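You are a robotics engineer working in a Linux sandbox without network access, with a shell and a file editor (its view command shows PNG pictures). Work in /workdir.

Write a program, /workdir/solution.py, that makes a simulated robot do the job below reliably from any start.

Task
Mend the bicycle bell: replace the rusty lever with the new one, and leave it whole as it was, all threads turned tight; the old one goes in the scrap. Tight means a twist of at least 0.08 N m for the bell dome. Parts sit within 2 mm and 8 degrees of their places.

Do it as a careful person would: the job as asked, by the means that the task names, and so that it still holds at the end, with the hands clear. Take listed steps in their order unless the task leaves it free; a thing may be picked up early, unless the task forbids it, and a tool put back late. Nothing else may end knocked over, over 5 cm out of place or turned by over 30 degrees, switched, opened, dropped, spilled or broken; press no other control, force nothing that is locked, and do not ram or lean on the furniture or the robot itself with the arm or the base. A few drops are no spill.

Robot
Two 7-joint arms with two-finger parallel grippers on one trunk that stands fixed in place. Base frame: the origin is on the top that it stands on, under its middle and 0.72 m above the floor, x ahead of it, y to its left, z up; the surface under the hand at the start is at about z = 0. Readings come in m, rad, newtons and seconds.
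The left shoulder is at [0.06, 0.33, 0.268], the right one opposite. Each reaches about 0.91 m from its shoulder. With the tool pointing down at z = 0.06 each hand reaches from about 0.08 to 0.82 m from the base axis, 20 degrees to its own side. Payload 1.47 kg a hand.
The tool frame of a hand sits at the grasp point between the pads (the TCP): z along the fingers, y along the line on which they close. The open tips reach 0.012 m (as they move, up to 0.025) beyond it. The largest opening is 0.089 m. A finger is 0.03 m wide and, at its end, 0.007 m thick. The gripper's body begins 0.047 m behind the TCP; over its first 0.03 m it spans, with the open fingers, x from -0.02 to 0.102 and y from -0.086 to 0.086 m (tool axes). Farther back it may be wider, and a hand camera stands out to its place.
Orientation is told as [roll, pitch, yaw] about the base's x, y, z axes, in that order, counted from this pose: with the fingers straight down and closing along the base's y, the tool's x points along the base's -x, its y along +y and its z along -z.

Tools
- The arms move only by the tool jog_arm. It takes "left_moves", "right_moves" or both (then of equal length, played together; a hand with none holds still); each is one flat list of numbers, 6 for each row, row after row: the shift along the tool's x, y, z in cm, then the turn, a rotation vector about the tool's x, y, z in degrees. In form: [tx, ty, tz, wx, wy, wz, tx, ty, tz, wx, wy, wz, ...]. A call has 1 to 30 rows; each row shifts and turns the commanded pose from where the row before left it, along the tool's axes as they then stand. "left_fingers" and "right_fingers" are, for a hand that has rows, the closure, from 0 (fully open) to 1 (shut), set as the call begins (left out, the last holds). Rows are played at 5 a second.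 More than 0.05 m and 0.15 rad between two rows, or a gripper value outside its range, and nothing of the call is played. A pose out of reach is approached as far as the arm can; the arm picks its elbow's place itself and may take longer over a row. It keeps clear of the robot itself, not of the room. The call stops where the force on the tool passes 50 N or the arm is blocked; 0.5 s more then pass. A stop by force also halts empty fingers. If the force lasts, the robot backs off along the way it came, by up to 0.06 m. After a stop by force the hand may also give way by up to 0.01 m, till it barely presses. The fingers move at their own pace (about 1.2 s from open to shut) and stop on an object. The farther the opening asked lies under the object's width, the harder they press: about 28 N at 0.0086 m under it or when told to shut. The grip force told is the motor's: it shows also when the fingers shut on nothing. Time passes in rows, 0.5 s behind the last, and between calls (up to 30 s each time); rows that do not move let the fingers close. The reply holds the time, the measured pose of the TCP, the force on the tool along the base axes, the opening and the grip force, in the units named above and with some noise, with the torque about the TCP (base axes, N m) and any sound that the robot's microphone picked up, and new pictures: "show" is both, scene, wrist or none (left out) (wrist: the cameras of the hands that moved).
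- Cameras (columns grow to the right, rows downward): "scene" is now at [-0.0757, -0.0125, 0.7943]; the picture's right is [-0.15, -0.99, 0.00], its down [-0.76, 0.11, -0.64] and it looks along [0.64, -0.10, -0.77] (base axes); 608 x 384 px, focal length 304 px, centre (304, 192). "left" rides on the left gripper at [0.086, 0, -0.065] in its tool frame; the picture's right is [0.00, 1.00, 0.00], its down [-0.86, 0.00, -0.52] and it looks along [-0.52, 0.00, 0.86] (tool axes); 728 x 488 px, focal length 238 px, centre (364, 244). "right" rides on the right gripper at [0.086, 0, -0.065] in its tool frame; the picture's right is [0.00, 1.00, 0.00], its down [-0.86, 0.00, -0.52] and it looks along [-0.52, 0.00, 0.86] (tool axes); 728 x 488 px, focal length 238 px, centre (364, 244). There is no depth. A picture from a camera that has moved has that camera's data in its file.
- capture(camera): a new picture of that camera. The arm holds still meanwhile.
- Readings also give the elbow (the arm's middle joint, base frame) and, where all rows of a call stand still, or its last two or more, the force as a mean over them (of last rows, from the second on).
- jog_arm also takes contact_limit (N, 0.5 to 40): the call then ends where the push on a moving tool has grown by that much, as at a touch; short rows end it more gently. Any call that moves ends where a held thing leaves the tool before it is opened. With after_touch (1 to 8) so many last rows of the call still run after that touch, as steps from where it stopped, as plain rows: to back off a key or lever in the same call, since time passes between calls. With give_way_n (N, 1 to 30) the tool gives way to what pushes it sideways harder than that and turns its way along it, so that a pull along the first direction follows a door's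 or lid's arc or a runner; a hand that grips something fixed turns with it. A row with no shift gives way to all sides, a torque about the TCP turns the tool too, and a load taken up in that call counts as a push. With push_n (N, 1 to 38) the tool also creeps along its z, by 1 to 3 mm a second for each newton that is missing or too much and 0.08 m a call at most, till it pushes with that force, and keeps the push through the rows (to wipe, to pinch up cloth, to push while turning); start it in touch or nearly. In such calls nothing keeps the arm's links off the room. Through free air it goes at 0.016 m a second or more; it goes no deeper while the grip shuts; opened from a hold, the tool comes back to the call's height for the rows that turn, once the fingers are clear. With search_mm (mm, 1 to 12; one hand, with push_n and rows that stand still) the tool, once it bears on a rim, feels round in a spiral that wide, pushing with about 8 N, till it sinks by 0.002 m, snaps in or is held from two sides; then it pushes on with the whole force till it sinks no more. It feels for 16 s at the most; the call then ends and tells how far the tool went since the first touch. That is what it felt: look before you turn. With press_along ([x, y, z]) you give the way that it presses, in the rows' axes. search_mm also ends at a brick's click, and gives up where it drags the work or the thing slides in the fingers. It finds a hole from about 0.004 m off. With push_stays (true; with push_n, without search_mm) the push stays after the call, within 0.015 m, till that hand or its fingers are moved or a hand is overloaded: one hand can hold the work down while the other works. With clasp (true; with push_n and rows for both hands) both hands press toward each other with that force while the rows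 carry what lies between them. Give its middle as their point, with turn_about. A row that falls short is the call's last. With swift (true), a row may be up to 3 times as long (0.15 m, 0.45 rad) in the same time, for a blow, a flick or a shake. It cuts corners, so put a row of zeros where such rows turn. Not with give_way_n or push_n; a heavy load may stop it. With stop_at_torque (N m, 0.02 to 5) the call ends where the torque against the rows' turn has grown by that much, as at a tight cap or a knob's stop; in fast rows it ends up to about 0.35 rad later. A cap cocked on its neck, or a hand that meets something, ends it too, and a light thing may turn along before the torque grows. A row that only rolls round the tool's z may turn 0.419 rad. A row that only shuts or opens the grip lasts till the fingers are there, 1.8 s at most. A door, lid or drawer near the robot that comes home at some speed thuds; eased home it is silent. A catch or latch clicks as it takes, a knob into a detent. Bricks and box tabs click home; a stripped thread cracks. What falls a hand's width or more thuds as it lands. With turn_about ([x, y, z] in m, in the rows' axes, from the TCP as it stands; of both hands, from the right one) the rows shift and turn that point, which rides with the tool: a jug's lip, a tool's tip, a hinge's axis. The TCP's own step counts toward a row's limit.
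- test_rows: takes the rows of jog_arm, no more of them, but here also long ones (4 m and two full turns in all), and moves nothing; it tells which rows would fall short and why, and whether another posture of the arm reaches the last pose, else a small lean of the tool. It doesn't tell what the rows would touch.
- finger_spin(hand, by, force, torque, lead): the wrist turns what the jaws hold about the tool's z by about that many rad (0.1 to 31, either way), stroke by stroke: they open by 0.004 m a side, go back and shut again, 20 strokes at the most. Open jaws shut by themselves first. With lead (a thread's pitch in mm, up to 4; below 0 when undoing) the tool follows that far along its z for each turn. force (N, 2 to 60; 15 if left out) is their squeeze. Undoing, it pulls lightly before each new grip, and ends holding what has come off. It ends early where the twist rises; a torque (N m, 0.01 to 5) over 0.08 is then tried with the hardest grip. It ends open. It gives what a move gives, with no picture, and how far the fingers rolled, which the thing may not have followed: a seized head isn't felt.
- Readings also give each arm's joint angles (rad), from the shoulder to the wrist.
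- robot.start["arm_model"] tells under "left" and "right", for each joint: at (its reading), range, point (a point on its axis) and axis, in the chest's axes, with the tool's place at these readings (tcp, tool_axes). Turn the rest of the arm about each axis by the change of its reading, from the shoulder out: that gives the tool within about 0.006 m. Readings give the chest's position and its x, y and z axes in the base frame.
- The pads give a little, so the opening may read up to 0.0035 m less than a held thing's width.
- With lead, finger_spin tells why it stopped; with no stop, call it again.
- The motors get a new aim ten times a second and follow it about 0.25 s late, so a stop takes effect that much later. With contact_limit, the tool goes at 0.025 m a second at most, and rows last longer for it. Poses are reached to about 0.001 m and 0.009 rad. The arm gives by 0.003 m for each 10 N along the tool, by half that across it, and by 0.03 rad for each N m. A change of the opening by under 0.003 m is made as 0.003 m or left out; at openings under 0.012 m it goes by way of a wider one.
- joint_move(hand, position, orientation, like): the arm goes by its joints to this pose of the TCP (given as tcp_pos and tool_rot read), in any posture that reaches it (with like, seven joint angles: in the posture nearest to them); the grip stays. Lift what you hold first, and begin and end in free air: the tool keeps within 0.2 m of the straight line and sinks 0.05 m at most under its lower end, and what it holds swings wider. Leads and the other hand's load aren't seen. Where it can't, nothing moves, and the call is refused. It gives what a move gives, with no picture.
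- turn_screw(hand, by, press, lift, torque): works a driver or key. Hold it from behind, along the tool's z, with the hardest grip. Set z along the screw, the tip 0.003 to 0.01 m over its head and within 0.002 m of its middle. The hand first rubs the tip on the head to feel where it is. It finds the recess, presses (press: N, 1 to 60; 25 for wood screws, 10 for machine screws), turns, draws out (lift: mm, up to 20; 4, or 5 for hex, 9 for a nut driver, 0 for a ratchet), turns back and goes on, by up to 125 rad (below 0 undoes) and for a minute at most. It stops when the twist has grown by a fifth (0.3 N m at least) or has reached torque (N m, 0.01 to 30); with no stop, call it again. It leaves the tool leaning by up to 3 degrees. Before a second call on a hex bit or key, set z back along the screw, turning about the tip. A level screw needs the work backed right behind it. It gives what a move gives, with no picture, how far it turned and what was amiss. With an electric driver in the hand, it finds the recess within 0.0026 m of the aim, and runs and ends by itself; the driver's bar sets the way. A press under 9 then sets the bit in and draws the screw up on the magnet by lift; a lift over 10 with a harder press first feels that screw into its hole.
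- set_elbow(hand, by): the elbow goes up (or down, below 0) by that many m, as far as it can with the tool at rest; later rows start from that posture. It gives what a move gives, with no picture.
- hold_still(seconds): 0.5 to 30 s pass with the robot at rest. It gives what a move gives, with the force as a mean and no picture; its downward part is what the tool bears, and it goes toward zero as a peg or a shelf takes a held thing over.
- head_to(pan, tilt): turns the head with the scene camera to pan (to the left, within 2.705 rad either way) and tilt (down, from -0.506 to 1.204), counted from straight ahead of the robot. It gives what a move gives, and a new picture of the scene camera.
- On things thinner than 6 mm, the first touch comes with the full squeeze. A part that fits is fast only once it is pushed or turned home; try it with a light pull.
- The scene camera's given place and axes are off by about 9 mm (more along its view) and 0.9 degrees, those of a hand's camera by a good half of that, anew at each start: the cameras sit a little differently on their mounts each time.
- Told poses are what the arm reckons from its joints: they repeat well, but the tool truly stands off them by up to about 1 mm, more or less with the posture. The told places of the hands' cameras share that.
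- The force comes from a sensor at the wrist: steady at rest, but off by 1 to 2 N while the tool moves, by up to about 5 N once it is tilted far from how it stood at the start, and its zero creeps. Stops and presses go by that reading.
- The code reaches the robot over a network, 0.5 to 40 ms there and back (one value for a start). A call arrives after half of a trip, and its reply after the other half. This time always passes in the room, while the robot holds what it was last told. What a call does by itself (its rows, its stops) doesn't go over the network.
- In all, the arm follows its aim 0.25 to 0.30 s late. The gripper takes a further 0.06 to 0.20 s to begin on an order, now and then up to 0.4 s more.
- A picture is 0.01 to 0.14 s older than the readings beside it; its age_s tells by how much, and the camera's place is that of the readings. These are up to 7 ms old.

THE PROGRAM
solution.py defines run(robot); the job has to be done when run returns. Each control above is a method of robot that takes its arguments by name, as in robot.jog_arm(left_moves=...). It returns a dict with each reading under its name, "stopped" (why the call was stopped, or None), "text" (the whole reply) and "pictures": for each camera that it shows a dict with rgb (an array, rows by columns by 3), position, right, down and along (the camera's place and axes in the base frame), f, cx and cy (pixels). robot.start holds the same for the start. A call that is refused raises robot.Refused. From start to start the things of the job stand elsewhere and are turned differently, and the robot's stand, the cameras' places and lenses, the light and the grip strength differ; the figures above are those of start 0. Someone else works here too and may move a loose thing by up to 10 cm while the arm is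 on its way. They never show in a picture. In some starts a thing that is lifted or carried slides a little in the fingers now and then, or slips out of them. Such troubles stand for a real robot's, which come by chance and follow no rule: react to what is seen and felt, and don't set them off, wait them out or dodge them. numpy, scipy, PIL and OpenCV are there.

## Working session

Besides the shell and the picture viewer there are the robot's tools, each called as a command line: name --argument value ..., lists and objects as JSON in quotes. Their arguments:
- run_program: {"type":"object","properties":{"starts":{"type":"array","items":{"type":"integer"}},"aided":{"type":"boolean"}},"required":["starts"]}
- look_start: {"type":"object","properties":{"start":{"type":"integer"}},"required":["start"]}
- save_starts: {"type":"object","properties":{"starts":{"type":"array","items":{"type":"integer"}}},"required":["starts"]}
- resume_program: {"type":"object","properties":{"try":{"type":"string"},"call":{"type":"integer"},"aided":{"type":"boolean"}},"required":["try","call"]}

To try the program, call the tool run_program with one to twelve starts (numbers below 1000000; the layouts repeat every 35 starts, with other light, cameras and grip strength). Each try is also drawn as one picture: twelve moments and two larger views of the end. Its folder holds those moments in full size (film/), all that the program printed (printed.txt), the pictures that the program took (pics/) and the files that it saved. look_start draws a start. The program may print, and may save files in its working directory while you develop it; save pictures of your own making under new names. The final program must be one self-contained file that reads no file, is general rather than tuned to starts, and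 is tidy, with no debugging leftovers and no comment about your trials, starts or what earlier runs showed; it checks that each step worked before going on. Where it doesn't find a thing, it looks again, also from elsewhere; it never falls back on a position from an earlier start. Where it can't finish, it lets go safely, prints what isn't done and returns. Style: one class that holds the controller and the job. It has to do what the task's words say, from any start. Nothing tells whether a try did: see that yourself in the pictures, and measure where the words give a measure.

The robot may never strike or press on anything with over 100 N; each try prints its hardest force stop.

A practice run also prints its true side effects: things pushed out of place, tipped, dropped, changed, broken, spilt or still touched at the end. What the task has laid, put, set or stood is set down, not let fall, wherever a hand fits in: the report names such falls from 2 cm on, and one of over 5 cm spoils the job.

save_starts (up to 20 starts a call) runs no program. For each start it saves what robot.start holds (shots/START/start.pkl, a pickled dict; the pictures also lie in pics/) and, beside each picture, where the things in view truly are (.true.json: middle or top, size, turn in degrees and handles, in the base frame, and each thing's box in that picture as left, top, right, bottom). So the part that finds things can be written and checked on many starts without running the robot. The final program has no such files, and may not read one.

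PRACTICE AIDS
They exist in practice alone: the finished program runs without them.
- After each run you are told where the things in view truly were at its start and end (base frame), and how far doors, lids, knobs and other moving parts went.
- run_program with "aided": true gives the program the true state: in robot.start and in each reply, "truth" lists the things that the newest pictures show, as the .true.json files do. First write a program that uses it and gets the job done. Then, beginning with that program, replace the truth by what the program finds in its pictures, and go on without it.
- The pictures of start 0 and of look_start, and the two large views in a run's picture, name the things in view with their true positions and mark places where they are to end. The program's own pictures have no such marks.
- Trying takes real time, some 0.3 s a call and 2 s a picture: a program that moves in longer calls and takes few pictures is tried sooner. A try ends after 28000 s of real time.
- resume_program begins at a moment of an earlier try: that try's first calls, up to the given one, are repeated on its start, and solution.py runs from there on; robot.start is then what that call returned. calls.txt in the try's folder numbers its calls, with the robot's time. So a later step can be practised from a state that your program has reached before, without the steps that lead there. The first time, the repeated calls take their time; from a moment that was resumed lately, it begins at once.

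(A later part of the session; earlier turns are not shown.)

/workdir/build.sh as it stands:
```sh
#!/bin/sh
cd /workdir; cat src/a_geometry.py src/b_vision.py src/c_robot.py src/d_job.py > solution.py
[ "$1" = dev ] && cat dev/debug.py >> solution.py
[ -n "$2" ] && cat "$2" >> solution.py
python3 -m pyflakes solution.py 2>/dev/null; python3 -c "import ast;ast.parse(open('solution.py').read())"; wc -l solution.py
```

```bash
cd /workdir && cat src/d_job.py
```

```text
# ---------------------------------------------------------------- the robot at work

class BellMender:
    """The controller and the job. A step that does not work raises RuntimeError."""

    def __init__(self, robot):
        self.robot = robot
        self.state = robot.start
        self.hand = self.main_hand = "right"
        chest = pose(self.state["chest position"], np.array(self.state["chest axes"]).T)
        self.model = self.state["arm_model"]
        self.shoulders = {hand: apply(chest, self.model[hand]["point"][1]) for hand in HANDS}
        self.mounts = {}                            # the pose of each hand's camera in its tool
        self.places = {}                            # the poses of the things that lie about or sit in the bell
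        self.lost = {}                              # the last poses of the things that have to be looked for
        self.seats = {}                             # where the parts belong
        self.seated = set()                         # the parts that are on their pins
        self.load = self.held = self.grip = None    # the part in the hand, its pose in the tool, and the grip
        self.misses = []                            # tool poses at which a grip failed
        self.bare = np.zeros(CELLS.shape[:2], bool)
        self.table_edges = np.zeros((1, 3))
        self.level = 0.0

    # ------------------------------------------------------------ readings

    def tool(self):
        rotation = Rotation.from_euler("xyz", self.state[f"{self.hand}_tool_rot"]).as_matrix()
        return pose(self.state[f"{self.hand}_tcp_pos"], rotation) @ DOWN

    def width(self):
        return self.state[f"{self.hand}_grip_width"]

    def force(self):
        return np.array(self.state[f"{self.hand}_ft_force"])

    def torque(self):
        return self.state[f"{self.hand}_ft_torque"][2]

    def polar(self, tool):
        return to_polar(self.shoulders[self.hand], tool)

    def look(self):
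        """A new picture of the working hand's camera."""
        picture, tool = self.robot.capture(camera=self.hand)["pictures"][self.hand], self.tool()
        fingers = [solid("black", corners) for corners in [*finger_corners(self.width(), slack=1.0), PALM]]
        mount = self.mounts.setdefault(self.hand, inverse(tool) @ camera_of(picture))
        return view_of(picture, tool, mount, [(fingers, tool)])

    def bodies(self, without=None):
        return [(SHAPES[name], place) for name, place in self.places.items() if name != without]

    def carried(self):
        return SHAPES[self.load], self.tool() @ self.held

    def holds(self, grip):
        return grip.least < self.width() < grip.width + 3 * MM

    def note(self, reply):
        """Takes over the readings after a move, and notices if the load is gone."""
        self.state = reply
        if self.load and ("left the tool" in (reply["stopped"] or "") or self.width() < self.grip.shut + 2 * MM):
            name, self.load = self.load, None
            self.lost[name] = self.tool() @ self.held
            raise RuntimeError(f"the {name} slipped out of the fingers")

    # ------------------------------------------------------------ moving

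    def rows(self, poses):
        """The steps that lead from where the tool is through the poses."""
        return [difference(a, b) for a, b in zip([self.tool(), *poses], poses)]

    def moves(self, rows):
        return {f"{self.hand}_moves": (np.array(rows) * np.repeat([100, 1 / DEG], 3)).ravel().tolist()}

    def jog(self, rows, opening=None, **options):
        """Plays rows of steps. Tells whether the robot stopped on the way."""
        if opening is not None:
            options[f"{self.hand}_fingers"] = float(np.clip(1 - opening / WIDEST, 0, 1))
        for first in range(0, len(rows), 30):
            self.note(self.robot.jog_arm(**self.moves(rows[first:first + 30]), **options))
            if self.state["stopped"]:
                return True
        return False

    def stay(self, rows=1, **options):
        return self.jog(np.zeros((rows, 6)), **options)

    def slide(self, target, step=0.02, **options):
        return self.jog(self.rows(line(self.tool(), target, step)), **options)

    def rise(self, height, step=0.02, **options):
        return self.slide(shift(z=height) @ self.tool(), step, **options)

    def spin(self, angle, step=22.5 * DEG, **options):
        """Sets the fingers, then turns the upright tool about its axis, anticlockwise seen from above."""
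        count = int(np.ceil(abs(angle) / step - 0.05))
        return self.jog([np.zeros(6)] + [np.eye(6)[5] * -angle / max(count, 1)] * count, **options)

    def touch_down(self, target, early, late):
        """Goes straight down to a pose, the last of the way by feel. Tells how far over it the tool met something."""
        if not self.slide(shift(z=early) @ target, 5 * MM, contact_limit=4):
            self.slide(shift(z=-late) @ target, 1 * MM, contact_limit=2)
        return self.tool()[2, 3] - target[2, 3]

    def follow(self, path, opening):
        """Travels along a path. The elbow swings out as the hand turns, so it is raised again on the way."""
        for leg in np.array_split(path, len(path) // 16 + 1):
            if self.jog(self.rows(leg), opening) or np.linalg.norm(self.tool()[:3, 3] - leg[-1][:3, 3]) > 0.01:
                raise RuntimeError("the hand did not get to where it was sent")
            arm = arm_points(self.shoulders[self.hand], self.tool())
            if arm is not None and arm[7, 2] - self.state[f"{self.hand}_elbow"][2] > 0.015:
                self.note(self.robot.set_elbow(hand=self.hand, by=0.3))
        if self.state[f"{self.hand}_joint angles"][5] < -0.3:
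            self.use(self.hand)
            raise RuntimeError("the wrist had flipped over")

    def over_table(self, points):
        return (points[..., :2] @ self.table_edges[:, :2].T + self.table_edges[:, 2] <= 0).all()

    def clear(self, poses, opening, near=False, without=None):
        """Whether the arm reaches all the poses while it, the hand and its load keep off the table and the things.

        With near, they may come close. A leaning hand has to stay over the table: what is beside that is not known.
        """
        shoulder, hand = self.shoulders[self.hand], hand_points(opening)
        arms = [arm_points(shoulder, tool) for tool in poses]
        if any(arm is None for arm in arms) or any(map(wrist_stretched, arms, poses)):
            return False
        if self.load:
            hand = np.concatenate([hand, apply(self.held, corners_of(SHAPES[self.load]))])
        points, arms = np.concatenate([apply(tool, hand) for tool in poses]), np.concatenate(arms)
        if points[:, 2].min() < self.level or arms[:, 2].min() < self.level + 0.05:
            return False
        if any(tilt_of(tool @ DOWN) > 20 * DEG for tool in poses):
            if not all(self.over_table(body[body[:, 2] < 0.2]) for body in (points, arms)):
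                return False
        for name, place in self.places.items():
            solids = SHAPES[name] + (GUARD if name == "stand" and not near else [])
            room = 2 * MM if near else ROOM.get(name, 4 * MM)
            if name != without and (gap(points, solids, place, room) < room or gap(arms, solids, place) < ARM_ROOM):
                return False
        return True

    def route(self, target, opening, onward):
        """A free way to a pose (to some height, round the shoulder, and on to it) that the arm can go on from."""
        start, end = self.polar(self.tool()), self.polar(target)
        low, high = sorted((start[2], end[2]))
        heights = [high, *np.arange(high + 0.03, HIGH + 0.05, 0.04), *np.arange(low, high, 0.05)[::-1]]
        for bowed, height in product((False, True), heights):
            across = [from_polar(self.shoulders[self.hand], *place) for place in sweep(start, end, height, bowed)]
            away, onto = line(self.tool(), across[0], 0.03), across[1:] + line(across[-1], target, 0.03)
            if self.clear(onto if height >= start[2] else away + onto, opening):
                path = away + onto
                probe = path[::len(path) // 24 + 1] + [target, *onward]
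                verdict = self.robot.test_rows(**self.moves(self.rows(probe)))["text"]
                return path if "every row is in reach" in verdict else None
        return None

    def go(self, target, opening=None, goal=None, without=None):
        """Travels to a pose, if there is a way there and from there straight on to the goal. Tells whether it went.

        The thing named by without does not count as in the way to the goal.
        """
        width = self.width() if opening is None else opening
        onward = [] if goal is None else line(target, shift(z=2.5 * MM) @ goal, 0.01)
        if not (15 * DEG < self.polar(target)[3] < 345 * DEG and self.clear([target], width)
                and (not onward or self.clear(onward, width, True, without))):
            return False
        if abs(width - self.width()) > 0.01:
            self.stay(opening=opening)              # the test of reach goes by the fingers as they stand
        path = self.route(target, width, onward[-1:])
        if path:
            self.follow(path, opening)
        return bool(path)

    def swing(self, radius, azimuth, twist, height=HIGH + 0.03):
        """Goes by the joints, high over everything, to a posture with the elbow up."""
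        target = from_polar(self.shoulders[self.hand], radius, azimuth, height, twist)
        if np.abs(difference(self.tool(), target)).max() < 0.02:
            return
        sign = np.sign(self.model[self.hand]["axis"][0][2])
        move = dict(hand=self.hand, position=target[:3, 3].tolist(), orientation=[0, 0, float(wrap(azimuth + twist))],
                    like=[float(sign * azimuth), -0.4, 0.0, 1.9, 0.0, 1.5, float(sign * (np.pi - twist))])
        self.rise(max(HIGH + 0.03 - self.tool()[2, 3], 0), 0.03)
        try:
            self.note(self.robot.joint_move(**move))
        except self.robot.Refused:
            self.slide(pose(target[:3, 3], self.tool()[:3, :3]), 0.03)
            self.note(self.robot.joint_move(**move))

    def stand_aside(self, hand):
        self.hand = hand
        self.swing(0.26, np.sign(self.shoulders[hand][1]) * 65 * DEG, np.pi, 0.45)

    def use(self, hand):
        """Takes the other arm out of the way and brings this one over the bell."""
        self.stand_aside(HANDS[hand == "left"])
        self.hand = hand
        radius, azimuth = self.polar(self.places["stand"])[:2]
        self.swing(np.clip(radius, 0.25, 0.52), azimuth, 45 * DEG)

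    # ------------------------------------------------------------ finding the bell

    def lookouts(self, place, height, twist):
        """Tool poses from which to look at a place: over it, or else from higher up and nearer to the bell."""
        toward = (self.places["stand"] - place)[:3, 3] / max(distance(self.places["stand"], place), 0.15)
        for back, up in [(0, 0), (0, 0.06), (0.06, 0.06), (0.12, 0.08)] if height < HIGH else [(0, 0)]:
            radius, azimuth = self.polar(pose(back * toward) @ place)[:2]
            radius = np.clip(radius, 0.22, 0.78 if height < 0.12 else 0.67 if height < HIGH else 0.52)
            aside = 0.06 / radius * np.sign(np.pi - twist) * (height >= HIGH)
            lean = outward(np.interp(radius, [0.67, 0.78], [0, 27]) * DEG, twist)
            yield from_polar(self.shoulders[self.hand], radius, azimuth + aside, self.level + height + up, twist, *lean)

    def look_round(self, place, height):
        """Pictures from over a place, with the hand turned all ways; from high up, also from both sides of it."""
        twists = np.array([45, 135, 225, 315])[::1 if self.polar(self.tool())[3] < np.pi else -1] * DEG
        return [self.look() for twist in twists
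                if any(self.go(target, WIDEST) for target in self.lookouts(place, height, twist))]

    def look_with_head(self):
        """Pictures of the whole table, with both arms out of the way."""
        for hand in HANDS:
            self.stand_aside(hand)
        return [view_of(self.robot.head_to(pan=pan, tilt=0.95)["pictures"]["scene"]) for pan in (0.0, -0.8, 0.8)]

    def spot_bell(self, views):
        """The score and the pose of what looks most like the bell on its stand."""
        poses = stances(SHAPES["bell"], UP, self.level, 10)
        found = [pair for view in views for pair in sightings(view, SHAPES["bell"], poses, [], np.zeros(2), 1.0)]
        return max(found, key=lambda pair: pair[0], default=(0.0, None))

    def find_bell(self):
        """Finds the bell and brings the nearer hand over it. Returns that hand's pictures of all around."""
        score, place = self.spot_bell(view_of(picture) for picture in self.robot.start["pictures"].values())
        for _ in range(3):
            if score < 0.3:
                score, place = self.spot_bell(self.look_with_head())
            if place is None:
                continue
            self.places["stand"] = place
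            self.main_hand = min(HANDS, key=lambda hand: distance(pose(self.shoulders[hand]), place))
            self.use(self.main_hand)
            views = self.look_round(place, HIGH)
            score, place = self.spot_bell(views)
            if score < 0.45:
                score = 0.0
            elif distance(place, self.places["stand"]) < 0.06:
                self.places["stand"] = place
                return views
        raise RuntimeError("the bell was not found")

    def calibrate(self, views, spread, guesses=None):
        """Fits the stand's pose and the mount of the hand's camera to pictures of the bell from several sides."""
        shape = SHAPES["bell" if "dome" in self.seated else "stand"]
        others = [(SHAPES[name], self.places[name]) for name in self.seated - {"dome"}]
        if guesses:
            guesses = [fit([view], shape, guess, (10, 10, 5, 1, 1, 6), others, (10, 6, 3, 2))[0]
                       for view, guess in zip(views, guesses)]
        place, share, mount = fit(views, shape, self.places["stand"], spread, others, (10, 6, 3, 2, 2),
                                  mount=self.mounts.get(self.hand), guesses=guesses)
        if share < 0.6:
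            raise RuntimeError("the stand does not look as it should")
        self.mounts[self.hand] = mount
        return place

    def set_stand(self, place):
        self.places["stand"], self.level = place, place[2, 3]
        self.seats = {name: place @ part.seat for name, part in PARTS.items()}
        self.places.update({name: self.seats[name] for name in self.seated})

    def feel_dome(self):
        """How much higher than expected the dome's top is, by a touch of the shut fingers."""
        top = self.seats["dome"] @ shift(z=DOME_TOP - CAP[2, 3] + tip_reach(0))
        for spin in spins("dome"):
            target = top @ spin @ DOWN
            if self.go(shift(z=0.02) @ target, 0.0):
                height = self.touch_down(target, 6 * MM, 6 * MM)
< truncated lines 280-616 >
...n(z=yaw_of(place)) if upright else place)
        if not (upright and self.confirm(name) and distance(self.places[name], place) < 5 * MM):
            self.lose(name)

    def resting(self, spot, twist, *lean):
        """The tool pose with this twist and lean that rests the load on a spot."""
        tool, solids = from_polar(self.shoulders[self.hand], *self.polar(spot)[:2], 0, twist, *lean), SHAPES[self.load]
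        lowest = min(bottom_of(solids, tool @ self.held), apply(tool, hand_points(self.grip.width))[:, 2].min())
        return pose(spot[:3, 3] - [*middle_of(solids, tool @ self.held)[:2, 3], lowest]) @ tool

    def twists(self, across=False):
        """Twists of the hand, all round or only those at which it pitches across the arm's plane; the nearest first."""
        now = self.polar(self.tool())[3]
        twists = [90 * DEG, 270 * DEG] if across else (now + np.arange(8) * 45 * DEG) % (2 * np.pi)
        return sorted(twists, key=lambda twist: abs(twist - now))

    def is_cramped(self, spot):
        """Whether the main arm could not work over a spot, for want of reach or of room."""
        arm = arm_points(self.shoulders[self.main_hand], spot @ shift(z=0.02) @ DOWN)
        return arm is None or any(gap(arm, *body) < ARM_ROOM + 2 * MM for body in self.bodies())

    def shun(self, spot):
        self.bare[np.linalg.norm(CELLS - spot[:2, 3], axis=-1) < 0.02] = False

    def room(self):
        """For each cell, how far the bare table goes round it."""
        return cv2.distanceTransform(self.bare.astype(np.uint8), cv2.DIST_L2, 5) * CELL

    def free_spots(self):
        """Places on the bare table with room around them, the handiest first."""
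        spots = CELLS[::2, ::2][self.room()[::2, ::2] > 0.06]
        for name, place in self.places.items():
            spots = spots[np.linalg.norm(spots - place[:2, 3], axis=1) > (0.14 if name == "tray" else 0.085)]
        cost = np.linalg.norm(spots - self.places["stand"][:2, 3], axis=1)
        for hand in HANDS:
            radius = np.linalg.norm(spots - self.shoulders[hand][:2], axis=1)
            cost += 3 * np.abs(radius - np.clip(radius, 0.28, 0.62 if hand in (self.hand, self.main_hand) else None))
        return sorted((shift(*spot, self.level) for spot in spots[np.argsort(cost)[:480:3]]), key=self.is_cramped)[:80]

    def reach_spot(self):
        """Brings the load over a free spot, as upright as may be and handy for the next grip. Returns spot and pose.

        The hand leans far only across the arm's plane, where the wrist has the most room.
        """
        best, good = setting_pitch(self.load, self.held, self.grip.width)[0], self.good_grips(self.load)[0].tool
        for pitch, spot in product((best, 0.8 * best, 0.5 * best, 0.0), self.free_spots()):
            across = abs(pitch) > 20 * DEG or tilt_of(DOWN @ turn(y=pitch) @ self.held) > 20 * DEG
            for twist in self.twists(across):
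                target = self.resting(spot, twist, 0, pitch)
                handy = 40 * DEG < to_polar(self.shoulders[self.main_hand], target @ self.held @ good)[3] < 320 * DEG
                if (handy or across) and self.go(shift(z=LIFT) @ target, goal=target):
                    return spot, target
        raise RuntimeError(f"there is no free spot for the {self.load}")

    def tip_over(self):
        """Presses the rim of the leaning dome on the table and draws it along, which turns it between the fingers."""
        start, back = self.tool(), self.carried()[1][:3, 2] * [-1, -1, 0]
        step = pose(back / np.linalg.norm(back) * 0.01)
        for _ in range(6):
            onward = step @ self.tool()
            if onward[2, 3] > start[2, 3] - 5 * MM and self.clear([shift(z=7 * MM) @ onward], self.width()):
                self.slide(onward, 1 * MM, push_n=9, press_along=(-start[2, :3]).tolist())

    def lay_down(self):
        """Sets the load down on the table."""
        spot, target = self.reach_spot()
        for _ in range(4):
            view = self.look()
            if not self.has_slid(view):
                if not is_littered(view, spot, [self.carried()]):
                    break
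                self.shun(spot)
            spot, target = self.reach_spot()
        self.touch_down(target, 5 * MM, 6 * MM)
        if self.load == "dome" and 35 * DEG < tilt_of(self.carried()[1]) < 85 * DEG:
            self.tip_over()
        self.leave_on(self.level)

    # ------------------------------------------------------------ the thread

    def wind_back(self, grip, angle):
        """Lets go of the dome and turns the hand to the start of a stroke."""
        start = self.seats["dome"] @ turn(z=angle) @ grip.tool
        self.spin(wrap(yaw_of(start) - yaw_of(self.tool())), opening=grip.opening)
        if np.linalg.norm(difference(self.tool(), start)[:3]) > 0.7 * MM:
            self.slide(start)

    def stroke(self, grip, angle, step=22.5 * DEG, **options):
        """Grips the dome and turns it. Tells whether the robot stopped on the way."""
        stopped = self.spin(angle, step, opening=grip.shut, **options)
        if not self.holds(grip):
            raise RuntimeError("the fingers do not hold the dome")
        return stopped

    def unscrew(self, grip):
        """Turns the dome stroke by stroke till a light pull lifts it. If it has caught, it is run in a little first.

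        The strokes are counted, so that it can end turned as it was.
        """
        for count in range(40):
            self.wind_back(grip, -STROKE)
            self.stroke(grip, 2 * STROKE)
            if abs(self.torque()) > CAUGHT:
                self.wind_back(grip, STROKE)
                self.stroke(grip, -STROKE, 7.5 * DEG, stop_at_torque=0.06)
            elif not self.rise(4 * MM, 1.1 * MM, contact_limit=2.5):
                self.places["dome"] = self.tool() @ inverse(grip.tool) @ turn(z=(2 * count + 1) * STROKE + RESERVE)
                return
        raise RuntimeError("the dome does not come off")

    def screw_on(self, grip):
        """Turns the dome down its thread till it is tight."""
        for count in range(30):
            self.wind_back(grip, STROKE)
            press = {} if count else {"push_n": 3}
            if self.stroke(grip, -2 * STROKE, 7.5 * DEG, stop_at_torque=0.06, **press) and self.tighten(grip):
                return
        raise RuntimeError("the dome does not get tight")

    def tighten(self, grip):
        """Turns the dome on in small steps till the torque is well over what is asked. Tells whether it got there."""
        self.wind_back(grip, STROKE)
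        rest = [self.torque()]
        for _ in range(2):
            self.stay()
            rest.append(self.torque())
        torques = [0.0]
        for _ in range(25):
            self.stroke(grip, -2 * DEG, 2 * DEG)
            torques.append(self.torque() - np.mean(rest))
            if np.mean(torques[-2:]) > TIGHT:
                return True
        return False

    # ------------------------------------------------------------ the steps of the job

    def set_aside(self, name):
        """Takes a part out of the bell and stands it on the table."""
        if not self.stands(name):
            self.take(name)
            self.lay_down()
        if not self.stands(name):
            raise RuntimeError(f"the {name} does not stand where it was put")

    def reach_tray(self):
        """Brings the load over the tray, leaning out if that is far. Returns the pose that rests it there."""
        spot = self.places["tray"] @ shift(z=TRAY_FLOOR)
        pitch = setting_pitch(self.load, self.held, self.grip.width)[0]
        for lean, extra, twist in product((0, 15, 25, 35, 45), (pitch, 0.0), self.twists()):
            target = self.resting(spot, twist, *outward(lean * DEG, twist) + [0, extra])
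            if self.go(shift(z=HOVER) @ target, goal=target):
                return target
        raise RuntimeError("the hand does not reach the tray")

    def scrap(self, name):
        """Sets a part down in the tray. If it has fallen in, it is set down anew, as far as the fingers get at it."""
        for drags_left in (2, 1, 0):
            if name in self.seated or self.pick_loose(name) or not self.in_tray(name):
                break
            if not (drags_left and self.drag(name)):
                return
            self.find_lost()
        if not self.load:
            self.take(name)
        target, before = self.reach_tray(), self.places["tray"]
        if not self.confirm("tray"):
            raise RuntimeError("the tray is not where it was")
        self.touch_down(pose(self.places["tray"][:3, 3] - before[:3, 3]) @ target, 6 * MM, 6 * MM)
        self.rise(1.5 * MM)
        self.leave_on(self.level + TRAY_FLOOR)
        self.find_lost()
        if not self.in_tray(name):
            raise RuntimeError(f"the {name} is not in the tray")

    def slip_on(self, name, seat):
        """Lowers the load over its pin till it sits."""
        target = seat @ inverse(self.held)
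        down = (inverse(target)[:3, :3] @ [0, 0, -1]).tolist()
        self.slide(shift(z=PARTS[name].pin + 5 * MM) @ target, 5 * MM)
        self.slide(shift(z=-1 * MM) @ target, 1 * MM, contact_limit=1.5)
        for feel, slack in ((False, 1.3 * MM), (False, 2.5 * MM), (True, 1.3 * MM), (False, 2.5 * MM)):
            height = self.tool()[2, 3] - target[2, 3]
            if feel and height > PARTS[name].pin - 3 * MM:
                self.stay(5, push_n=5, search_mm=3, press_along=down)
            else:
                self.stay(min(8 + int(max(height, 0) / 1.3 / MM), 30), push_n=4, give_way_n=1, press_along=down)
            slack = 4 * MM if name == "dome" else slack
            if self.tool()[2, 3] - target[2, 3] > slack and self.has_slid(self.look()):
                target = seat @ inverse(self.held)
            if self.carried()[1][2, 3] - seat[2, 3] < slack:
                if distance(self.carried()[1], seat) < 4 * MM:
                    return
                break
        raise RuntimeError(f"the {name} does not go onto its pin")

    def bring_in(self, name):
        """Takes a part and lowers it into its seat, where it stays in the fingers."""
        self.take(name)
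        self.measure_load(self.look())
        if not self.go(shift(z=LIFT) @ self.seats[name] @ inverse(self.held)):
            raise RuntimeError(f"the hand does not get the {name} to the bell")
        view = self.look()
        self.measure_load(view)
        self.slip_on(name, self.measure_seat(name, view))

    def leave_in_seat(self, name):
        self.seated.add(name)
        self.let_go(self.seats[name])
        if not self.confirm(name):
            raise RuntimeError(f"the {name} is not seen in its seat")

    def install(self, name):
        """Puts a part on its pin, unless it is all the way down on that already."""
        if name not in self.seated or self.places[name][2, 3] > self.seats[name][2, 3] + MM:
            self.bring_in(name)
            self.leave_in_seat(name)

    def straighten(self, name):
        """Checks how a part in the bell is turned, and turns it to its place if it is off."""
        self.install(name)
        for _ in range(3):
            grip = self.reach_seat(name)
            if abs(difference(self.seats[name], self.places[name])[5]) < 3 * DEG:
                return
            self.close_on(name, grip)
            self.take_up(name, grip)
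            self.jog(self.rows(line(self.tool(), self.seats[name] @ inverse(self.held), 1 * MM, 0.03)))
            self.leave_in_seat(name)
        raise RuntimeError(f"the {name} does not stay straight")

    def screw_down(self, name):
        """Checks the works, puts the dome on, turns it tight, and feels that it sits as low as it did at first."""
        self.set_aside(name)
        self.straighten("new lever")
        self.straighten("striker")
        self.bring_in(name)
        self.load, self.places[name] = None, self.seats[name]
        self.seated.add(name)
        self.screw_on(self.grip)
        self.stay(opening=self.grip.opening)
        self.rise(HOVER)
        if self.feel_dome() > 1.3 * MM:
            raise RuntimeError("the dome sits too high")

    # ------------------------------------------------------------ the job, and its mishaps

    def withdraw(self):
        """Draws the hand up out of what it was doing. Tells whether it was held back."""
        if not self.load:
            self.stay(opening=min(self.width() + PLAY, WIDEST))
        height = np.clip(self.level + 0.16 - self.tool()[2, 3], 0, LIFT if self.load else HOVER)
        return self.rise(height, 5 * MM, contact_limit=10)

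    def recover(self, name):
        """Empties the hand after a mishap with a part, and stops trusting in where that is."""
        if not self.load:
            self.lose(name)
        if self.withdraw() and self.load:
            self.let_go(self.tool() @ self.held)
            self.lose(name)
        if self.load:
            self.lay_down()
        if "stand" in self.places:
            self.use(self.main_hand)

    def persist(self, step, *names):
        """Does a step, after each mishap anew. Tells whether it worked in the end."""
        for attempt in range(ATTEMPTS):
            try:
                if attempt:
                    self.recover(names[0])
                if step != self.survey:
                    self.find_lost()
                step(*names)
                return True
            except Exception as mishap:
                print(f"Mishap: {mishap}.")
        return False

    def give_up(self):
        """Sets down what the hand holds, right where it is, and takes the hand away."""
        try:
            if self.load:
                self.touch_down(shift(z=self.level - bottom_of(*self.carried())) @ self.tool(), 6 * MM, 6 * MM)
                self.let_go(self.tool() @ self.held)
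            self.withdraw()
        except (RuntimeError, self.robot.Refused) as mishap:
            print(f"Mishap: {mishap}.")

    def mend(self):
        steps = [("find the bell, the {} and the {}", self.survey, "tray", "new lever"),
                 *(("take the {} off", self.set_aside, name) for name in ("dome", "striker", "gear")),
                 ("put the {} in the scrap", self.scrap, "rusty lever"),
                 *(("fit the {}", self.install, name) for name in ("new lever", "gear", "striker")),
                 ("screw the {} on tight", self.screw_down, "dome"),
                 ("set the {} straight", self.straighten, "new lever")]
        for index, (_, step, *names) in enumerate(steps):
            if not self.persist(step, *names):
                self.give_up()
                print("Not done:", "; ".join(text.format(*names) for text, _, *names in steps[index:]))
                return
        self.rise(0.1)
        print("The bell is mended and the rusty lever is in the scrap.")


def run(robot):
    BellMender(robot).mend()
```

```bash
cd /workdir && cat dev/x_res.py && ./build.sh dev dev/x_res.py && ls runs | tail -20
```

```text
CASES = [('077_start1158', 293, [('scrap', 'rusty lever')]), ('077_start1159', 505, [('scrap', 'rusty lever')]), ('061_start260', 156, [('install', 'new lever')]), ('066_start1041', 314, [('install', 'new lever')]), ('066_start1043', 250, [('install', 'new lever')]),
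         ('066_start1045', 293, [('install', 'new lever')]), ('066_start1046', 206, [('scrap', 'rusty lever')]), ('065_start1025', 220, [('install', 'striker')]), ('066_start1035', 463, [('set_aside', 'gear')])]
def _run(robot):
    import glob
    p = np.array(robot.start['right_tcp_pos']) + robot.start['left_tcp_pos']
    for run, call, steps in CASES:
        call = max(int(f[-8:-4]) for f in glob.glob('/workdir/runs/%s/m[0-9]*.pkl' % run) if int(f[-8:-4]) <= call)
        m = restored(robot.r, run, call)
        if np.linalg.norm(np.array(m.state['right_tcp_pos']) + m.state['left_tcp_pos'] - p) < .001: break
    else: raise RuntimeError('no case')
    m.state = robot.start
    for step, name in steps: print(run, step, name, m.persist(getattr(m, step), name), TR(name))
1889 solution.py
076_start1126
076_start1127
076_start1129
076_start1139
076_start1146
076_start1147
076_start1148
076_start1150
077_start1155
077_start1156
077_start1157
077_start1158
077_start1159
077_start1160
077_start1161
077_start1163
077_start1165
077_start1166
077_start1174
077_start1182
```

```bash
cd /workdir && sed -n 278,620p src/d_job.py
```

```text
            if self.go(shift(z=0.02) @ target, 0.0):
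                height = self.touch_down(target, 6 * MM, 6 * MM)
                touched = self.state["stopped"]
                self.rise(0.02)
                if touched and abs(height) < 6 * MM:
                    return height
                break
        raise RuntimeError("the dome was not felt where it was seen")

    def survey(self, *names):
        """Measures the bell, and finds the free table, the leaflet and the named things."""
        self.places, self.lost, self.seated, self.level = {}, {}, set(PARTS) - {"new lever"}, 0.0
        views = self.find_bell()
        self.set_stand(self.places["stand"])
        guesses = [self.spot_bell([view]) for view in views]
        guesses = [place if score > 0.4 else self.places["stand"] for score, place in guesses]
        self.set_stand(self.calibrate(views, (10, 10, 1, 0, 0, 6), guesses))
        cells = np.dstack([CELLS, np.full(CELLS.shape[:2], self.level)])
        bare = np.any([shows(view, "table", cells) for view in views], 0)
        shoulders = [shoulder[:2] for shoulder in self.shoulders.values()]
        self.bare, self.table_edges = table_top(bare, self.places["stand"], shoulders)
        leaflet = find_leaflet(views, bare, self.places["stand"])
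        if leaflet is not None:
            self.places["leaflet"] = leaflet
        views += self.look_round(self.places["stand"], 0.145)
        self.set_stand(self.calibrate(views, (3, 3, 1, 0, 0, 2)))
        self.set_stand(shift(z=self.feel_dome()) @ self.places["stand"])
        self.set_stand(self.calibrate(views, (3, 3, 0, 0, 0, 2)))
        for name in names:
            self.locate(name, views)

    # ------------------------------------------------------------ finding loose things

    def clues(self, name, views, rests, step):
        """What looks like a thing lying on the table: (score, pose, picture), the likeliest first."""
        solids, others, near = SHAPES[name], self.bodies(name), self.places["stand"][:2, 3]
        found = [(score, place, view) for view, up in product(views, rests)
                 for score, place in sightings(view, solids, stances(solids, up, self.level, step), others, near, 0.7)
                 if self.over_table(place[:3, 3])]
        return sorted(found, key=lambda clue: -clue[0])

    def locate(self, name, views):
        """Notes where the pictures show a thing standing upright; if they do not, it counts as lost."""
        fits = [fit([view], SHAPES[name], place, (6, 6, 0, 0, 0, 10), self.bodies(name))
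                for score, place, view in self.clues(name, views, [UP], 10)[:3] if score > 0.3]
        place, share, _ = max(fits, key=lambda result: result[1], default=(None, 0.0, None))
        if share > 0.5:
            self.places[name] = place
        else:
            self.lost[name] = self.places["stand"]

    def lose(self, name):
        """Notes that a thing has to be looked for."""
        if name in self.places:
            self.lost[name] = self.places.pop(name)
        self.seated.discard(name)

    def confirm(self, name):
        """Checks by a picture that a thing is where it is thought to be, and measures it there. If not, it is lost."""
        last = self.places[name]
        flat_disc = name in PARTS and not PARTS[name].period and abs(last[2, 2]) > 0.97
        spread = (*((0.4, 0.4, 1.5) if name in self.seated else (6, 6, 0)), 0, 0, 0 if flat_disc else 10)
        view, others = self.look(), self.bodies(name) + ([self.carried()] if self.load else [])
        place, share, _ = max((fit([view], SHAPES[name], last, spread, others, reaches, pose(last[:3, 3]))
                               for reaches in ((5, 3, 2, 2), (12, 8, 5, 3, 2))), key=lambda result: result[1])
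        moved = np.linalg.norm(place[:3, 3] - last[:3, 3])
        flipped = name == "gear" and self.stands(name) and gear_is_reversed([view], place)
        if flipped or not (share > 0.4 and moved < 2 * MM or share > 0.6 and name not in self.seated):
            self.lose(name)
            return False
        self.places[name] = pose(last[:3, 3], place[:3, :3]) if name in self.seated else place
        return True

    def inspect(self, name, near):
        """Looks closely at a place from all sides. If a lost thing lies there, notes how, and tells so."""
        ledges = [("tray", 0.08, TRAY_FLOOR), ("stand", 0.09, 5.8 * MM), ("stand", 0.05, POST[2, 3])]
        heights = [0.0] + [height for thing, radius, height in ledges
                           if thing in self.places and distance(self.places[thing], near) < radius]
        views, seat = self.look_round(near, heights[-1] + 0.08), self.seats.get(name)
        if not views:
            return False
        vacant = name in PARTS and all(PARTS[other] is not PARTS[name] for other in self.seated)
        guesses = [self.lost[name]] + [seat] * vacant
        if name == "dome":
            guesses += [self.places["stand"] @ spin @ HUNG for spin in spins(name)]
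        guesses = [guess for guess in guesses if distance(guess, near) < 0.06]
        score, place = recognise(views, SHAPES[name], RESTS[name], self.level + np.array(heights), self.bodies(),
                                 near[:2, 3], guesses)
        if place is None:
            return False
        on_pin = vacant and distance(place, seat) < 2.5 * MM and tilt_of(place) < 8 * DEG
        on_pin = on_pin and -2 * MM < place[2, 3] - seat[2, 3] < PARTS[name].pin
        if score < (0.4 if on_pin or name == "tray" else 0.6 if len(views) > 1 else 0.8):
            return False
        if on_pin:
            raised = place[2, 3] - seat[2, 3]
            place = shift(z=raised * (raised > 2 * MM)) @ seat @ turn(z=difference(seat, place)[5])
            self.seated.add(name)
        elif name == "gear" and gear_is_reversed(views, place):
            place = place @ at(z=12.1) @ DOWN
        last = self.lost.pop(name)
        self.places[name] = turned_like(name, place, seat if on_pin else last) if name in PARTS else place
        return True

    def suspects(self, name):
        """Places at which a lost thing may lie, as seen from over its last place and then from all round the bell."""
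        stand, last = self.places["stand"], self.lost[name]
        if last[2, 3] < self.level + 0.04:
            yield last
        elif distance(last, stand) < 0.03:
            yield stand
        stations = [(stand, HIGH)] + [(stand @ at(yaw=yaw) @ shift(0.2), HIGH) for yaw in (270, 180, 90, 0)]
        for place, height in [(last, 0.19), *stations]:
            for score, guess, _ in self.clues(name, self.look_round(place, height), RESTS[name], 30)[:12]:
                if score > 0.3:
                    yield middle_of(SHAPES[name], guess)
            yield from (last, stand)

    def search(self, name):
        """Inspects the places at which a lost thing may lie. Tells whether it is found."""
        tried = []
        for place in self.suspects(name):
            if all(distance(place, other) > 0.03 for other in tried):
                if self.inspect(name, place):
                    return True
                tried.append(place)
        return False

    def call_other_hand(self):
        """Brings the other hand over the bell in place of the main one, and measures how its camera sits."""
        self.use(HANDS[self.main_hand == "left"])
        self.calibrate(self.look_round(self.places["stand"], HIGH), (0.5, 0.5, 0.5, 0, 0, 0))

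    def find_lost(self):
        for name in list(self.lost):
            if not self.search(name):
                self.call_other_hand()
                if not self.search(name):
                    raise RuntimeError(f"the {name} was not found")
                self.use(self.main_hand)

    def stands(self, name):
        """Whether a part is known to stand upright on the table."""
        place = self.places.get(name)
        return place is not None and tilt_of(place) < 8 * DEG and place[2, 3] < self.level + 3 * MM

    def in_tray(self, name):
        middle = inverse(self.places["tray"]) @ middle_of(SHAPES[name], self.places[name])
        return np.abs(middle[:2, 3]).max() < 50 * MM and middle[2, 3] < 24 * MM

    # ------------------------------------------------------------ what the hand holds

    def has_slid(self, view):
        """Whether a picture shows the load turned or shifted between the fingers. If so, notes how it sits now."""
        solids, last = self.carried()
        pinch = self.tool() @ shift(z=tip_reach(self.grip.width) - 4 * MM)
        place, share = last, 0.0
        for pitch, drop in ((0, 0), (0, 4), (-7, 2), (7, 2), (-15, 3), (15, 3), (-24, 5), (24, 5)):
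            guess = pinch @ shift(z=drop * MM) @ turn(y=pitch * DEG) @ inverse(pinch) @ last
            other, better, _ = fit([view], solids, guess, (1, 1, 2, 1, 8, 1), self.bodies(), axes=pinch)
            if better > share + 0.1:
                place, share = other, better
        change = difference(pinch, place @ inverse(last) @ pinch)
        limit = (9 if self.load == "gear" else 3.5) * DEG
        if share < 0.45 or (abs(change[4]) < limit and abs(change[2]) < 2 * MM):
            return False
        self.held = inverse(self.tool()) @ place
        return True

    def measure_load(self, view):
        """Finds exactly how the load sits in the fingers. The hand can make up for a small part's slight lean."""
        if self.has_slid(view) and (self.load == "dome" or tilt_of(DOWN @ self.held) > 10 * DEG):
            raise RuntimeError(f"the {self.load} has slid in the fingers")
        solids, last = self.carried()
        spread = (3, 1, 0.3, 0.5, 4 if self.load == "striker" else 1, 1)
        fits = [fit([view], solids, last @ at(x), spread, self.bodies()) for x in (0, -3, 3)]
        place, share, _ = max(fits, key=lambda result: result[1])
        if share < 0.4:
            raise RuntimeError(f"the {self.load} does not sit in the fingers as it should")
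        self.held = inverse(self.tool()) @ place

    def measure_seat(self, name, view):
        """The seat of a part as this very picture shows it."""
        others = [(RACK, self.places["stand"]), *self.bodies("stand"), self.carried()]
        place, share, _ = fit([view], BASE, self.places["stand"], (0.3, 0.3, 0, 0, 0, 0.1), others, (3, 2, 2))
        return place @ PARTS[name].seat if share > 0.5 else self.seats[name]

    # ------------------------------------------------------------ taking

    def good_grips(self, name):
        """The grips with which the main hand can work at a part's seat."""
        shoulder, spare = self.shoulders[self.main_hand], 20 * DEG + STROKE * (name == "dome")
        targets = [(grip, self.seats[name] @ grip.tool) for grip in fitting_grips(name)]
        grips = [grip for grip, target in targets if arm_points(shoulder, target) is not None
                 and spare < to_polar(shoulder, target)[3] < 2 * np.pi - spare]
        if not grips:
            raise RuntimeError(f"the seat of the {name} is out of reach")
        return grips

    def has_missed(self, target):
        ways = [difference(target, miss) for miss in self.misses]
        return any(np.linalg.norm(way[:3]) < 3 * MM and np.linalg.norm(way[3:]) < 10 * DEG for way in ways)

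    def pinches_more(self, name, grip, target):
        """Whether the fingers would meet some other thing as they shut on a part."""
        points = np.concatenate([hand_points(opening) for opening in np.arange(grip.least, grip.opening, 0.01)])
        return any(gap(apply(target, points), *body, MM) < 0 for body in self.bodies(name))

    def close_on(self, name, grip):
        """Moves in over a part and grips it."""
        target = self.places[name] @ grip.tool
        self.slide(target @ shift(z=-0.03), opening=grip.opening)
        if not self.slide(target, 5 * MM, contact_limit=4) or difference(self.tool(), target)[2] < 1.5 * MM:
            before = self.force()
            self.stay(opening=grip.shut)
            if self.holds(grip) and (name in self.seated or np.linalg.norm(self.force() - before) < 8):
                return
        self.misses.append(target)
        raise RuntimeError(f"the fingers did not get hold of the {name}")

    def take_up(self, name, grip):
        """Notes the gripped part as the load, centred between the fingers."""
        self.load, self.grip = name, grip
        self.held = inverse(self.tool()) @ self.places.pop(name)
        self.held[1, 3] = inverse(grip.tool)[1, 3]
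        self.seated.discard(name)

    def pick(self, name, grips, turns=(np.eye(4),)):
        """Picks a loose part up with the first grip that gets at it, turned by one of the turns. Tells if one does."""
        for spin, grip in product(turns, grips):
            target = self.places[name] @ spin @ grip.tool
            if self.has_missed(target) or self.pinches_more(name, grip, target):
                continue
            if self.go(target @ BACK, grip.opening, target, name):
                self.places[name] = self.places[name] @ spin
                if not self.confirm(name):
                    raise RuntimeError(f"the {name} is not where it was")
                self.close_on(name, grip)
                self.take_up(name, grip)
                self.misses.append(target)              # till the part has come away
                if self.slide(self.tool() @ BACK, 5 * MM, contact_limit=10):
                    raise RuntimeError(f"the {name} does not come away")
                self.misses.pop()
                return True
        return False

    def pick_loose(self, name):
        return self.pick(name, loose_grips(name, self.places[name]))

    def reach_seat(self, name):
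        """Brings the open fingers over a part in the bell and measures how that is turned. Returns the grip."""
        for grip in sorted(self.good_grips(name), key=lambda grip: self.has_missed(self.places[name] @ grip.tool)):
            if self.go(shift(z=HOVER) @ self.places[name] @ grip.tool, grip.opening):
                if not self.confirm(name):
                    raise RuntimeError(f"the {name} is not seen in the bell")
                return grip
        raise RuntimeError(f"the hand does not get at the {name}")

    def lift_out(self, name):
        grip = self.reach_seat(name)
        self.close_on(name, grip)
        if name == "dome":
            self.unscrew(grip)
        self.take_up(name, grip)
        if self.rise(LIFT, 5 * MM, contact_limit=10):
            raise RuntimeError(f"the {name} does not come off")

    def drags(self, name):
        """Tool poses that press on a part, each with a shift into the open for which the hand has room."""
        middle = middle_of(SHAPES[name], self.places[name])[:2, 3]
        ring = np.abs(np.linalg.norm(CELLS - middle, axis=-1) - 0.05) < CELL / 2
        roomiest = CELLS[ring][np.argsort(-self.room()[ring])[:12:3]]
        ways = [shift(*end - middle) for end in ([self.places["tray"][:2, 3]] if self.in_tray(name) else roomiest)]
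        for target in presses(name, self.places[name]):
            if not self.has_missed(target) and self.clear([target], 0.0, True, name):
                free = [way for way in ways if self.clear(line(target, way @ target, 0.01), 0.0, True, name)]
                yield from ((target, way) for way in free[:1])

    def drag(self, name):
        """Presses the shut fingers on a part and draws it a little into the open. Tells whether they get at it."""
        for target, way in self.drags(name):
            if self.go(target @ BACK, 0.0, target, name):
                self.misses.append(target)
                idle = max(float(self.force()[2]), 0)      # what a leaning hand reads in free air
                press = {"push_n": idle + 3, "press_along": (-target[2, :3]).tolist()}
                self.slide(shift(z=3 * MM) @ target, 5 * MM, contact_limit=2)
                self.stay(8, **press)
                self.slide(way @ self.tool(), 3 * MM, **press)
                self.slide(self.tool() @ BACK)
                self.places[name] = way @ self.places[name]
                self.lose(name)
                return True
        return False

    def fetch(self, name):
        """Moves a part that lies awkwardly to a handy spot, and as far upright as one grip allows.

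        Where grips have failed, every third try is to drag it first.
        """
        tries = sum(distance(miss, self.places[name]) < 0.06 for miss in self.misses)
        means = (self.drag, self.pick_loose) if tries % 3 == 2 else (self.pick_loose, self.drag)
        if not any(move(name) for move in means):
            self.call_other_hand()
            if not any(move(name) for move in means):
                raise RuntimeError(f"neither hand gets at the {name}")
        if self.load:
            self.lay_down()
        if self.hand != self.main_hand:
            self.use(self.main_hand)

    def take(self, name):
        """Gets a part into the main hand, with a grip that fits it into the bell."""
        for _ in range(8):
            self.find_lost()
            if name in self.seated:
                self.lift_out(name)
                return
            if tilt_of(self.places[name]) < 8 * DEG:
                if self.pick(name, self.good_grips(name), spins(name)):
                    return
                self.shun(self.places[name])
            self.fetch(name)
        raise RuntimeError(f"the {name} cannot be got into the hand as is needed")

    # ------------------------------------------------------------ putting down

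    def let_go(self, place):
        """Opens the fingers, notes where the load stays, and draws the hand back."""
        name, self.load = self.load, None
        self.places[name] = place
        self.stay(opening=self.grip.opening)
        self.rise(0.01, 5 * MM)
        self.rise(HOVER - 0.01)

    def leave_on(self, level):
        """Lets go of the load where it touches a level. It counts as lost unless it is seen to stand right there."""
        name, place = self.load, self.tool() @ self.held
        upright = tilt_of(place) < 30 * DEG
        self.let_go(shift(*place[:2, 3], level) @ turn(z=yaw_of(place)) if upright else place)
        if not (upright and self.confirm(name) and distance(self.places[name], place) < 5 * MM):
            self.lose(name)

    def resting(self, spot, twist, *lean):
```

resume_program --try "077_start1158" --call 293 --aided true

```text
start 1158: the program ran to its end; ended at 1455 s after 607 calls; force stops 0; side effects: none; picture: runs/078_start1158/film.png
truly, at the start (base frame, m): new lever middle [0.344, -0.134, 0.007], turned -54.0 degrees; bell dome middle [0.28, -0.3, 0.084], turned -90.0 degrees; rusty lever middle [0.252, -0.294, 0.073], turned -90.0 degrees; bikebell scrap top [0.29, -0.56, 0.004], turned -90.0 degrees; leaflet middle [0.573, -0.303, 0.133], turned -82.0 degrees; scrap middle [0.29, -0.56, 0.012], turned -90.0 degrees
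truly, at the end (base frame, m): new lever middle [0.344, -0.134, 0.007], turned -54.0 degrees; double gear middle [0.401, -0.2, 0.006], turned -71.0 degrees; striker middle [0.381, -0.4, 0.009], turned -12.0 degrees; bell dome middle [0.381, -0.299, 0.013], turned -90.0 degrees; rusty lever middle [0.276, -0.322, 0.063], turned -76.0 degrees; bikebell scrap top [0.29, -0.56, 0.004], turned -90.0 degrees; scrap middle [0.29, -0.56, 0.012], turned -90.0 degrees; leaflet middle [0.573, -0.303, 0.133], turned -82.0 degrees
Mishap: the fingers did not get hold of the rusty lever.
Mishap: the fingers did not get hold of the rusty lever.
Mishap: the fingers did not get hold of the rusty lever.
Mishap: the fingers did not get hold of the rusty lever.
Mishap: the fingers did not get hold of the rusty lever.
Mishap: the fingers did not get hold of the rusty lever.
Mishap: the fingers did not get hold of the rusty lever.
Mishap: the fingers did not get hold of the rusty lever.
Mishap: the fingers did not get hold of the rusty lever.
Mishap: the fingers did not get hold of the rusty lever.
Mishap: the fingers did not get hold of the rusty lever.
Mishap: the fingers did not get hold of the rusty lever.
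Mishap: the fingers did not get hold of the rusty lever.
Mishap: the fingers did not get hold of the rusty lever.
Mishap: the fingers did not get hold of the rusty lever.
077_start1158 scrap rusty lever False TRUE [0.276, -0.322, 0.063] y-76.0 t90
```

```bash
cd /workdir && ls runs/078_start1158 | head -30; grep -v "^ *jog\|capture\|test_rows" runs/078_start1158/log.txt | cut -c1-170 | head -70
```

```text
calls.txt
cov.pkl
film
film.png
log.txt
m0296.pkl
m0300.pkl
m0304.pkl
m0309.pkl
m0312.pkl
m0316.pkl
m0320.pkl
m0326.pkl
m0333.pkl
m0343.pkl
m0347.pkl
m0352.pkl
m0358.pkl
m0361.pkl
m0365.pkl
m0369.pkl
m0375.pkl
m0379.pkl
m0389.pkl
m0393.pkl
m0398.pkl
m0404.pkl
m0408.pkl
m0418.pkl
m0422.pkl
 293    0.0  SEARCH rusty lever
 295  408.9     . r jog_a 4 {'right_fingers': 0.0} (298.0 -343.3 189.6 y41.9 t0.2) F [-0.5  0.5  0.4] Tz -0.01 w88.7 el 87  
 296  408.9     look v0
 298  411.1     . r jog_a 8 {'right_fingers': 0.0} (297.9 -343.2 189.2 y87.3 t0.2) F [-0.7  0.3  0.4] Tz -0.01 w88.7 el 42  
 299  413.3     . r jog_a 8 {'right_fingers': 0.0} (298.3 -343.3 189.5 y131.6 t0.2) F [-0.8  0.6  0.2] Tz -0.01 w88.7 el 4  
 300  413.3     look v1
 302  415.5     . r jog_a 8 {'right_fingers': 0.0} (297.9 -343.3 189.5 y176.8 t0.4) F [-0.6  0.5  0.5] Tz -0.01 w88.7 el 44  
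 303  417.7     . r jog_a 8 {'right_fingers': 0.0} (299.0 -343.1 189.7 y-137.8 t0.2) F [-0.7  0.4  0.6] Tz -0.01 w88.7 el 93  
 304  417.7     look v2
 306  419.9     . r jog_a 8 {'right_fingers': 0.0} (297.7 -342.7 190.1 y-93.0 t0.2) F [-0.8  0.2  0.5] Tz -0.01 w88.7 el 139  
 307  421.1     . r set_e 0 {'by': 0.3} (297.8 -343.0 189.7 y-93.1 t0.2) F [-0.9  0.2  0.8] Tz -0.01 w88.7 el 39  
 308  423.3     . r jog_a 8 {'right_fingers': 0.0} (299.1 -342.3 189.8 y-48.1 t0.2) F [-0.9  0.1  1. ] Tz 0.0 w88.7 el 86  
 309  423.3     look v3
 309  423.3     clues rusty lever TRUE [0.276, -0.322, 0.063] y-76.0 t90
 309  423.3   INSPECT rusty lever
 311  425.0      . r jog_a 4 {'right_fingers': 0.0} (297.3 -342.8 145.2 y-48.1 t0.4) F [-0.5  0.5  0.3] Tz 0.0 w88.7 el 79  
 312  425.0      look v4
 314  427.2      . r jog_a 8 {'right_fingers': 0.0} (298.6 -343.1 146.4 y-93.2 t0.0) F [-0.4  0.1  0.6] Tz -0.01 w88.7 el 42  
 315  429.4      . r jog_a 8 {'right_fingers': 0.0} (297.7 -342.8 145.4 y-137.7 t0.2) F [-0.6  0.5  0.6] Tz -0.01 w88.7 el 3  
 316  429.4      look v5
 318  431.6      . r jog_a 8 {'right_fingers': 0.0} (297.8 -342.8 145.8 y176.7 t0.1) F [-0.7  0.3  1.1] Tz -0.01 w88.7 el 32  
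 319  433.8      . r jog_a 8 {'right_fingers': 0.0} (297.9 -342.9 145.7 y132.1 t0.3) F [-1.   0.   0.6] Tz -0.01 w88.7 el 71  
 320  433.8      look v6
 322  436.0      . r jog_a 8 {'right_fingers': 0.0} (298.2 -342.7 145.1 y87.1 t0.2) F [-0.6  0.4  0.7] Tz -0.02 w88.7 el 110  
 323  437.1      . r set_e 0 {'by': 0.3} (298.0 -343.0 145.0 y87.2 t0.3) F [-0.6  0.3  0.8] Tz -0.01 w88.7 el 54  
 324  439.3      . r jog_a 8 {'right_fingers': 0.0} (298.5 -342.1 146.0 y41.6 t0.3) F [-0.6  0.5  0.8] Tz -0.02 w88.7 el 97  
 325  440.2      . r set_e 0 {'by': 0.3} (298.3 -342.1 145.9 y41.7 t0.2) F [-0.8  0.5  0.7] Tz -0.02 w88.7 el 73  
 326  440.2      look v7
 326  440.2      recognise [4, 5, 6, 7] 0.66 (284.6 -329.6 70.3 y103.7 t89.1)
 326  440.2    is at (284.6 -329.6 70.3 y103.7 t89.1) tilt 89 mid (275.9 -322.1 63.5 y0.0 t0.0) False TRUE [0.276, -0.322, 0.063] y-76.0 t90
 326  440.2    -> inspect True
 326  440.2   -> search True
 326  440.2  SCRAP rusty lever
 326  440.2   PICK rusty lever
 327  459.4      . r jog_a 1 {'right_fingers': 0.41} (298.4 -342.1 145.9 y41.7 t0.2) F [-0.9  0.5  1. ] Tz -0.01 w52.0 el 73  
 329  463.1      . r jog_a 15 {'right_fingers': 0.41} (295.7 -337.3 145.9 y137.9 t0.1) F [-1.   0.4  0.4] Tz 0.0 w52.0 el 4  
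 330  466.6      . r jog_a 15 {'right_fingers': 0.41} (293.8 -332.1 146.1 y-119.3 t0.3) F [-0.8  0.   0.7] Tz 0.0 w52.0 el 92  
 331  470.0      . r jog_a 14 {'right_fingers': 0.41} (289.7 -327.3 128.5 y-30.2 t0.3) F [-1.   0.4  1. ] Tz -0.01 w52.0 el 178  
 332  471.2      . r set_e 0 {'by': 0.3} (290.0 -328.0 127.8 y-30.2 t0.3) F [-0.6  0.3  0.7] Tz -0.02 w52.0 el 58  
 332  471.2    CONFIRM rusty lever
 333  471.2       look v8
 333  471.2       fit rusty lever v8 share 0.87 (284.5 -330.0 70.3 y103.0 t89.1) moved [-0.3 0.0 0.2 0.0 0.7 -0.0]  TRUE [0.276, -0.322, 0.063] y-76.0 t90
 333  471.2       fit rusty lever v8 share 0.87 (284.5 -330.0 70.3 y103.0 t89.1) moved [-0.3 0.0 0.2 0.0 0.7 -0.0]  TRUE [0.276, -0.322, 0.063] y-76.0 t90
 333  471.2     -> confirm True
 333  471.2    CLOSE_ON rusty lever
 334  472.2       . r jog_a 1 {'right_fingers': 0.41} (290.7 -328.4 113.0 y-30.8 t0.2) F [-0.7  0.4  0.6] Tz -0.01 w52.0 el 58  
 335  474.2       . r jog_a 6 {'contact_limit': 4} (290.7 -328.6 88.2 y-30.6 t0.3) F [-1.2  0.4  1.9] Tz 0.0 w52.0 el 53 stopped in row 6 (right hand): F changed by as mu
 335  474.2     RAISE close_on the fingers did not get hold of the rusty lever
 335  474.2    RAISE pick the fingers did not get hold of the rusty lever
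 335  474.2   RAISE scrap the fingers did not get hold of the rusty lever
 335  474.2  RECOVER rusty lever
 336  475.1     . r jog_a 1 {'right_fingers': 0.29} (290.8 -328.5 88.1 y-30.6 t0.2) F [-1.   0.5  0.6] Tz -0.01 w62.7 el 51  
 337  478.3     . r jog_a 13 {'contact_limit': 10} (290.7 -328.0 148.2 y-30.6 t0.2) F [-0.7  0.2  0.5] Tz -0.02 w62.7 el 62  
 337  478.3   USE right
 338  480.5      . r jog_a 8  (289.9 -328.6 360.4 y-30.6 t0.1) F [-0.6  0.3  0.9] Tz -0.02 w62.7 el 68  
 339  486.4      . r joint 0  (307.1 -296.3 360.0 y52.8 t0.3) F [-0.6  0.2  1.2] Tz -0.01 w62.7 el 49  
 339  486.4  SEARCH rusty lever
 340  487.8     . r jog_a 1 {'right_fingers': 0.0} (307.1 -296.3 360.0 y52.8 t0.3) F [-0.6  0.2  1.2] Tz -0.01 w88.7 el 49  
 342  490.2     . r jog_a 9 {'right_fingers': 0.0} (284.7 -329.2 188.8 y45.1 t0.2) F [-1.   0.5  0.8] Tz -0.02 w88.7 el 38  
 343  490.2     look v9
 345  492.4     . r jog_a 8 {'right_fingers': 0.0} (284.6 -329.3 190.1 y90.1 t0.5) F [-1.   0.5  0.7] Tz -0.02 w88.7 el 11  
 346  494.6     . r jog_a 8 {'right_fingers': 0.0} (284.7 -330.3 189.3 y134.8 t0.0) F [-1.   0.3  0.6] Tz -0.01 w88.7 el 59  
 347  494.6     look v10
 349  496.9     . r jog_a 8 {'right_fingers': 0.0} (284.9 -330.4 190.0 y179.9 t0.3) F [-1.   0.3  0.5] Tz -0.01 w88.7 el 110  
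 350  498.0     . r set_e 0 {'by': 0.3} (284.8 -330.3 189.8 y179.8 t0.3) F [-0.9  0.1  1. ] Tz -0.01 w88.7 el 32  
 351  500.1     . r jog_a 8 {'right_fingers': 0.0} (285.0 -330.1 189.6 y-135.0 t0.3) F [-1.   0.5  0.6] Tz -0.01 w88.7 el 81  
 352  500.1     look v11
 354  502.4     . r jog_a 8 {'right_fingers': 0.0} (285.2 -330.2 190.2 y-89.9 t0.1) F [-1.2  0.3  0.8] Tz -0.02 w88.7 el 130  
 355  503.4     . r set_e 0 {'by': 0.3} (285.0 -330.3 189.6 y-90.1 t0.1) F [-0.6  0.3  0.6] Tz -0.02 w88.7 el 77  
 356  505.6     . r jog_a 8 {'right_fingers': 0.0} (284.3 -329.6 189.9 y-44.9 t0.4) F [-0.9  0.5  0.5] Tz 0.0 w88.7 el 130  
```

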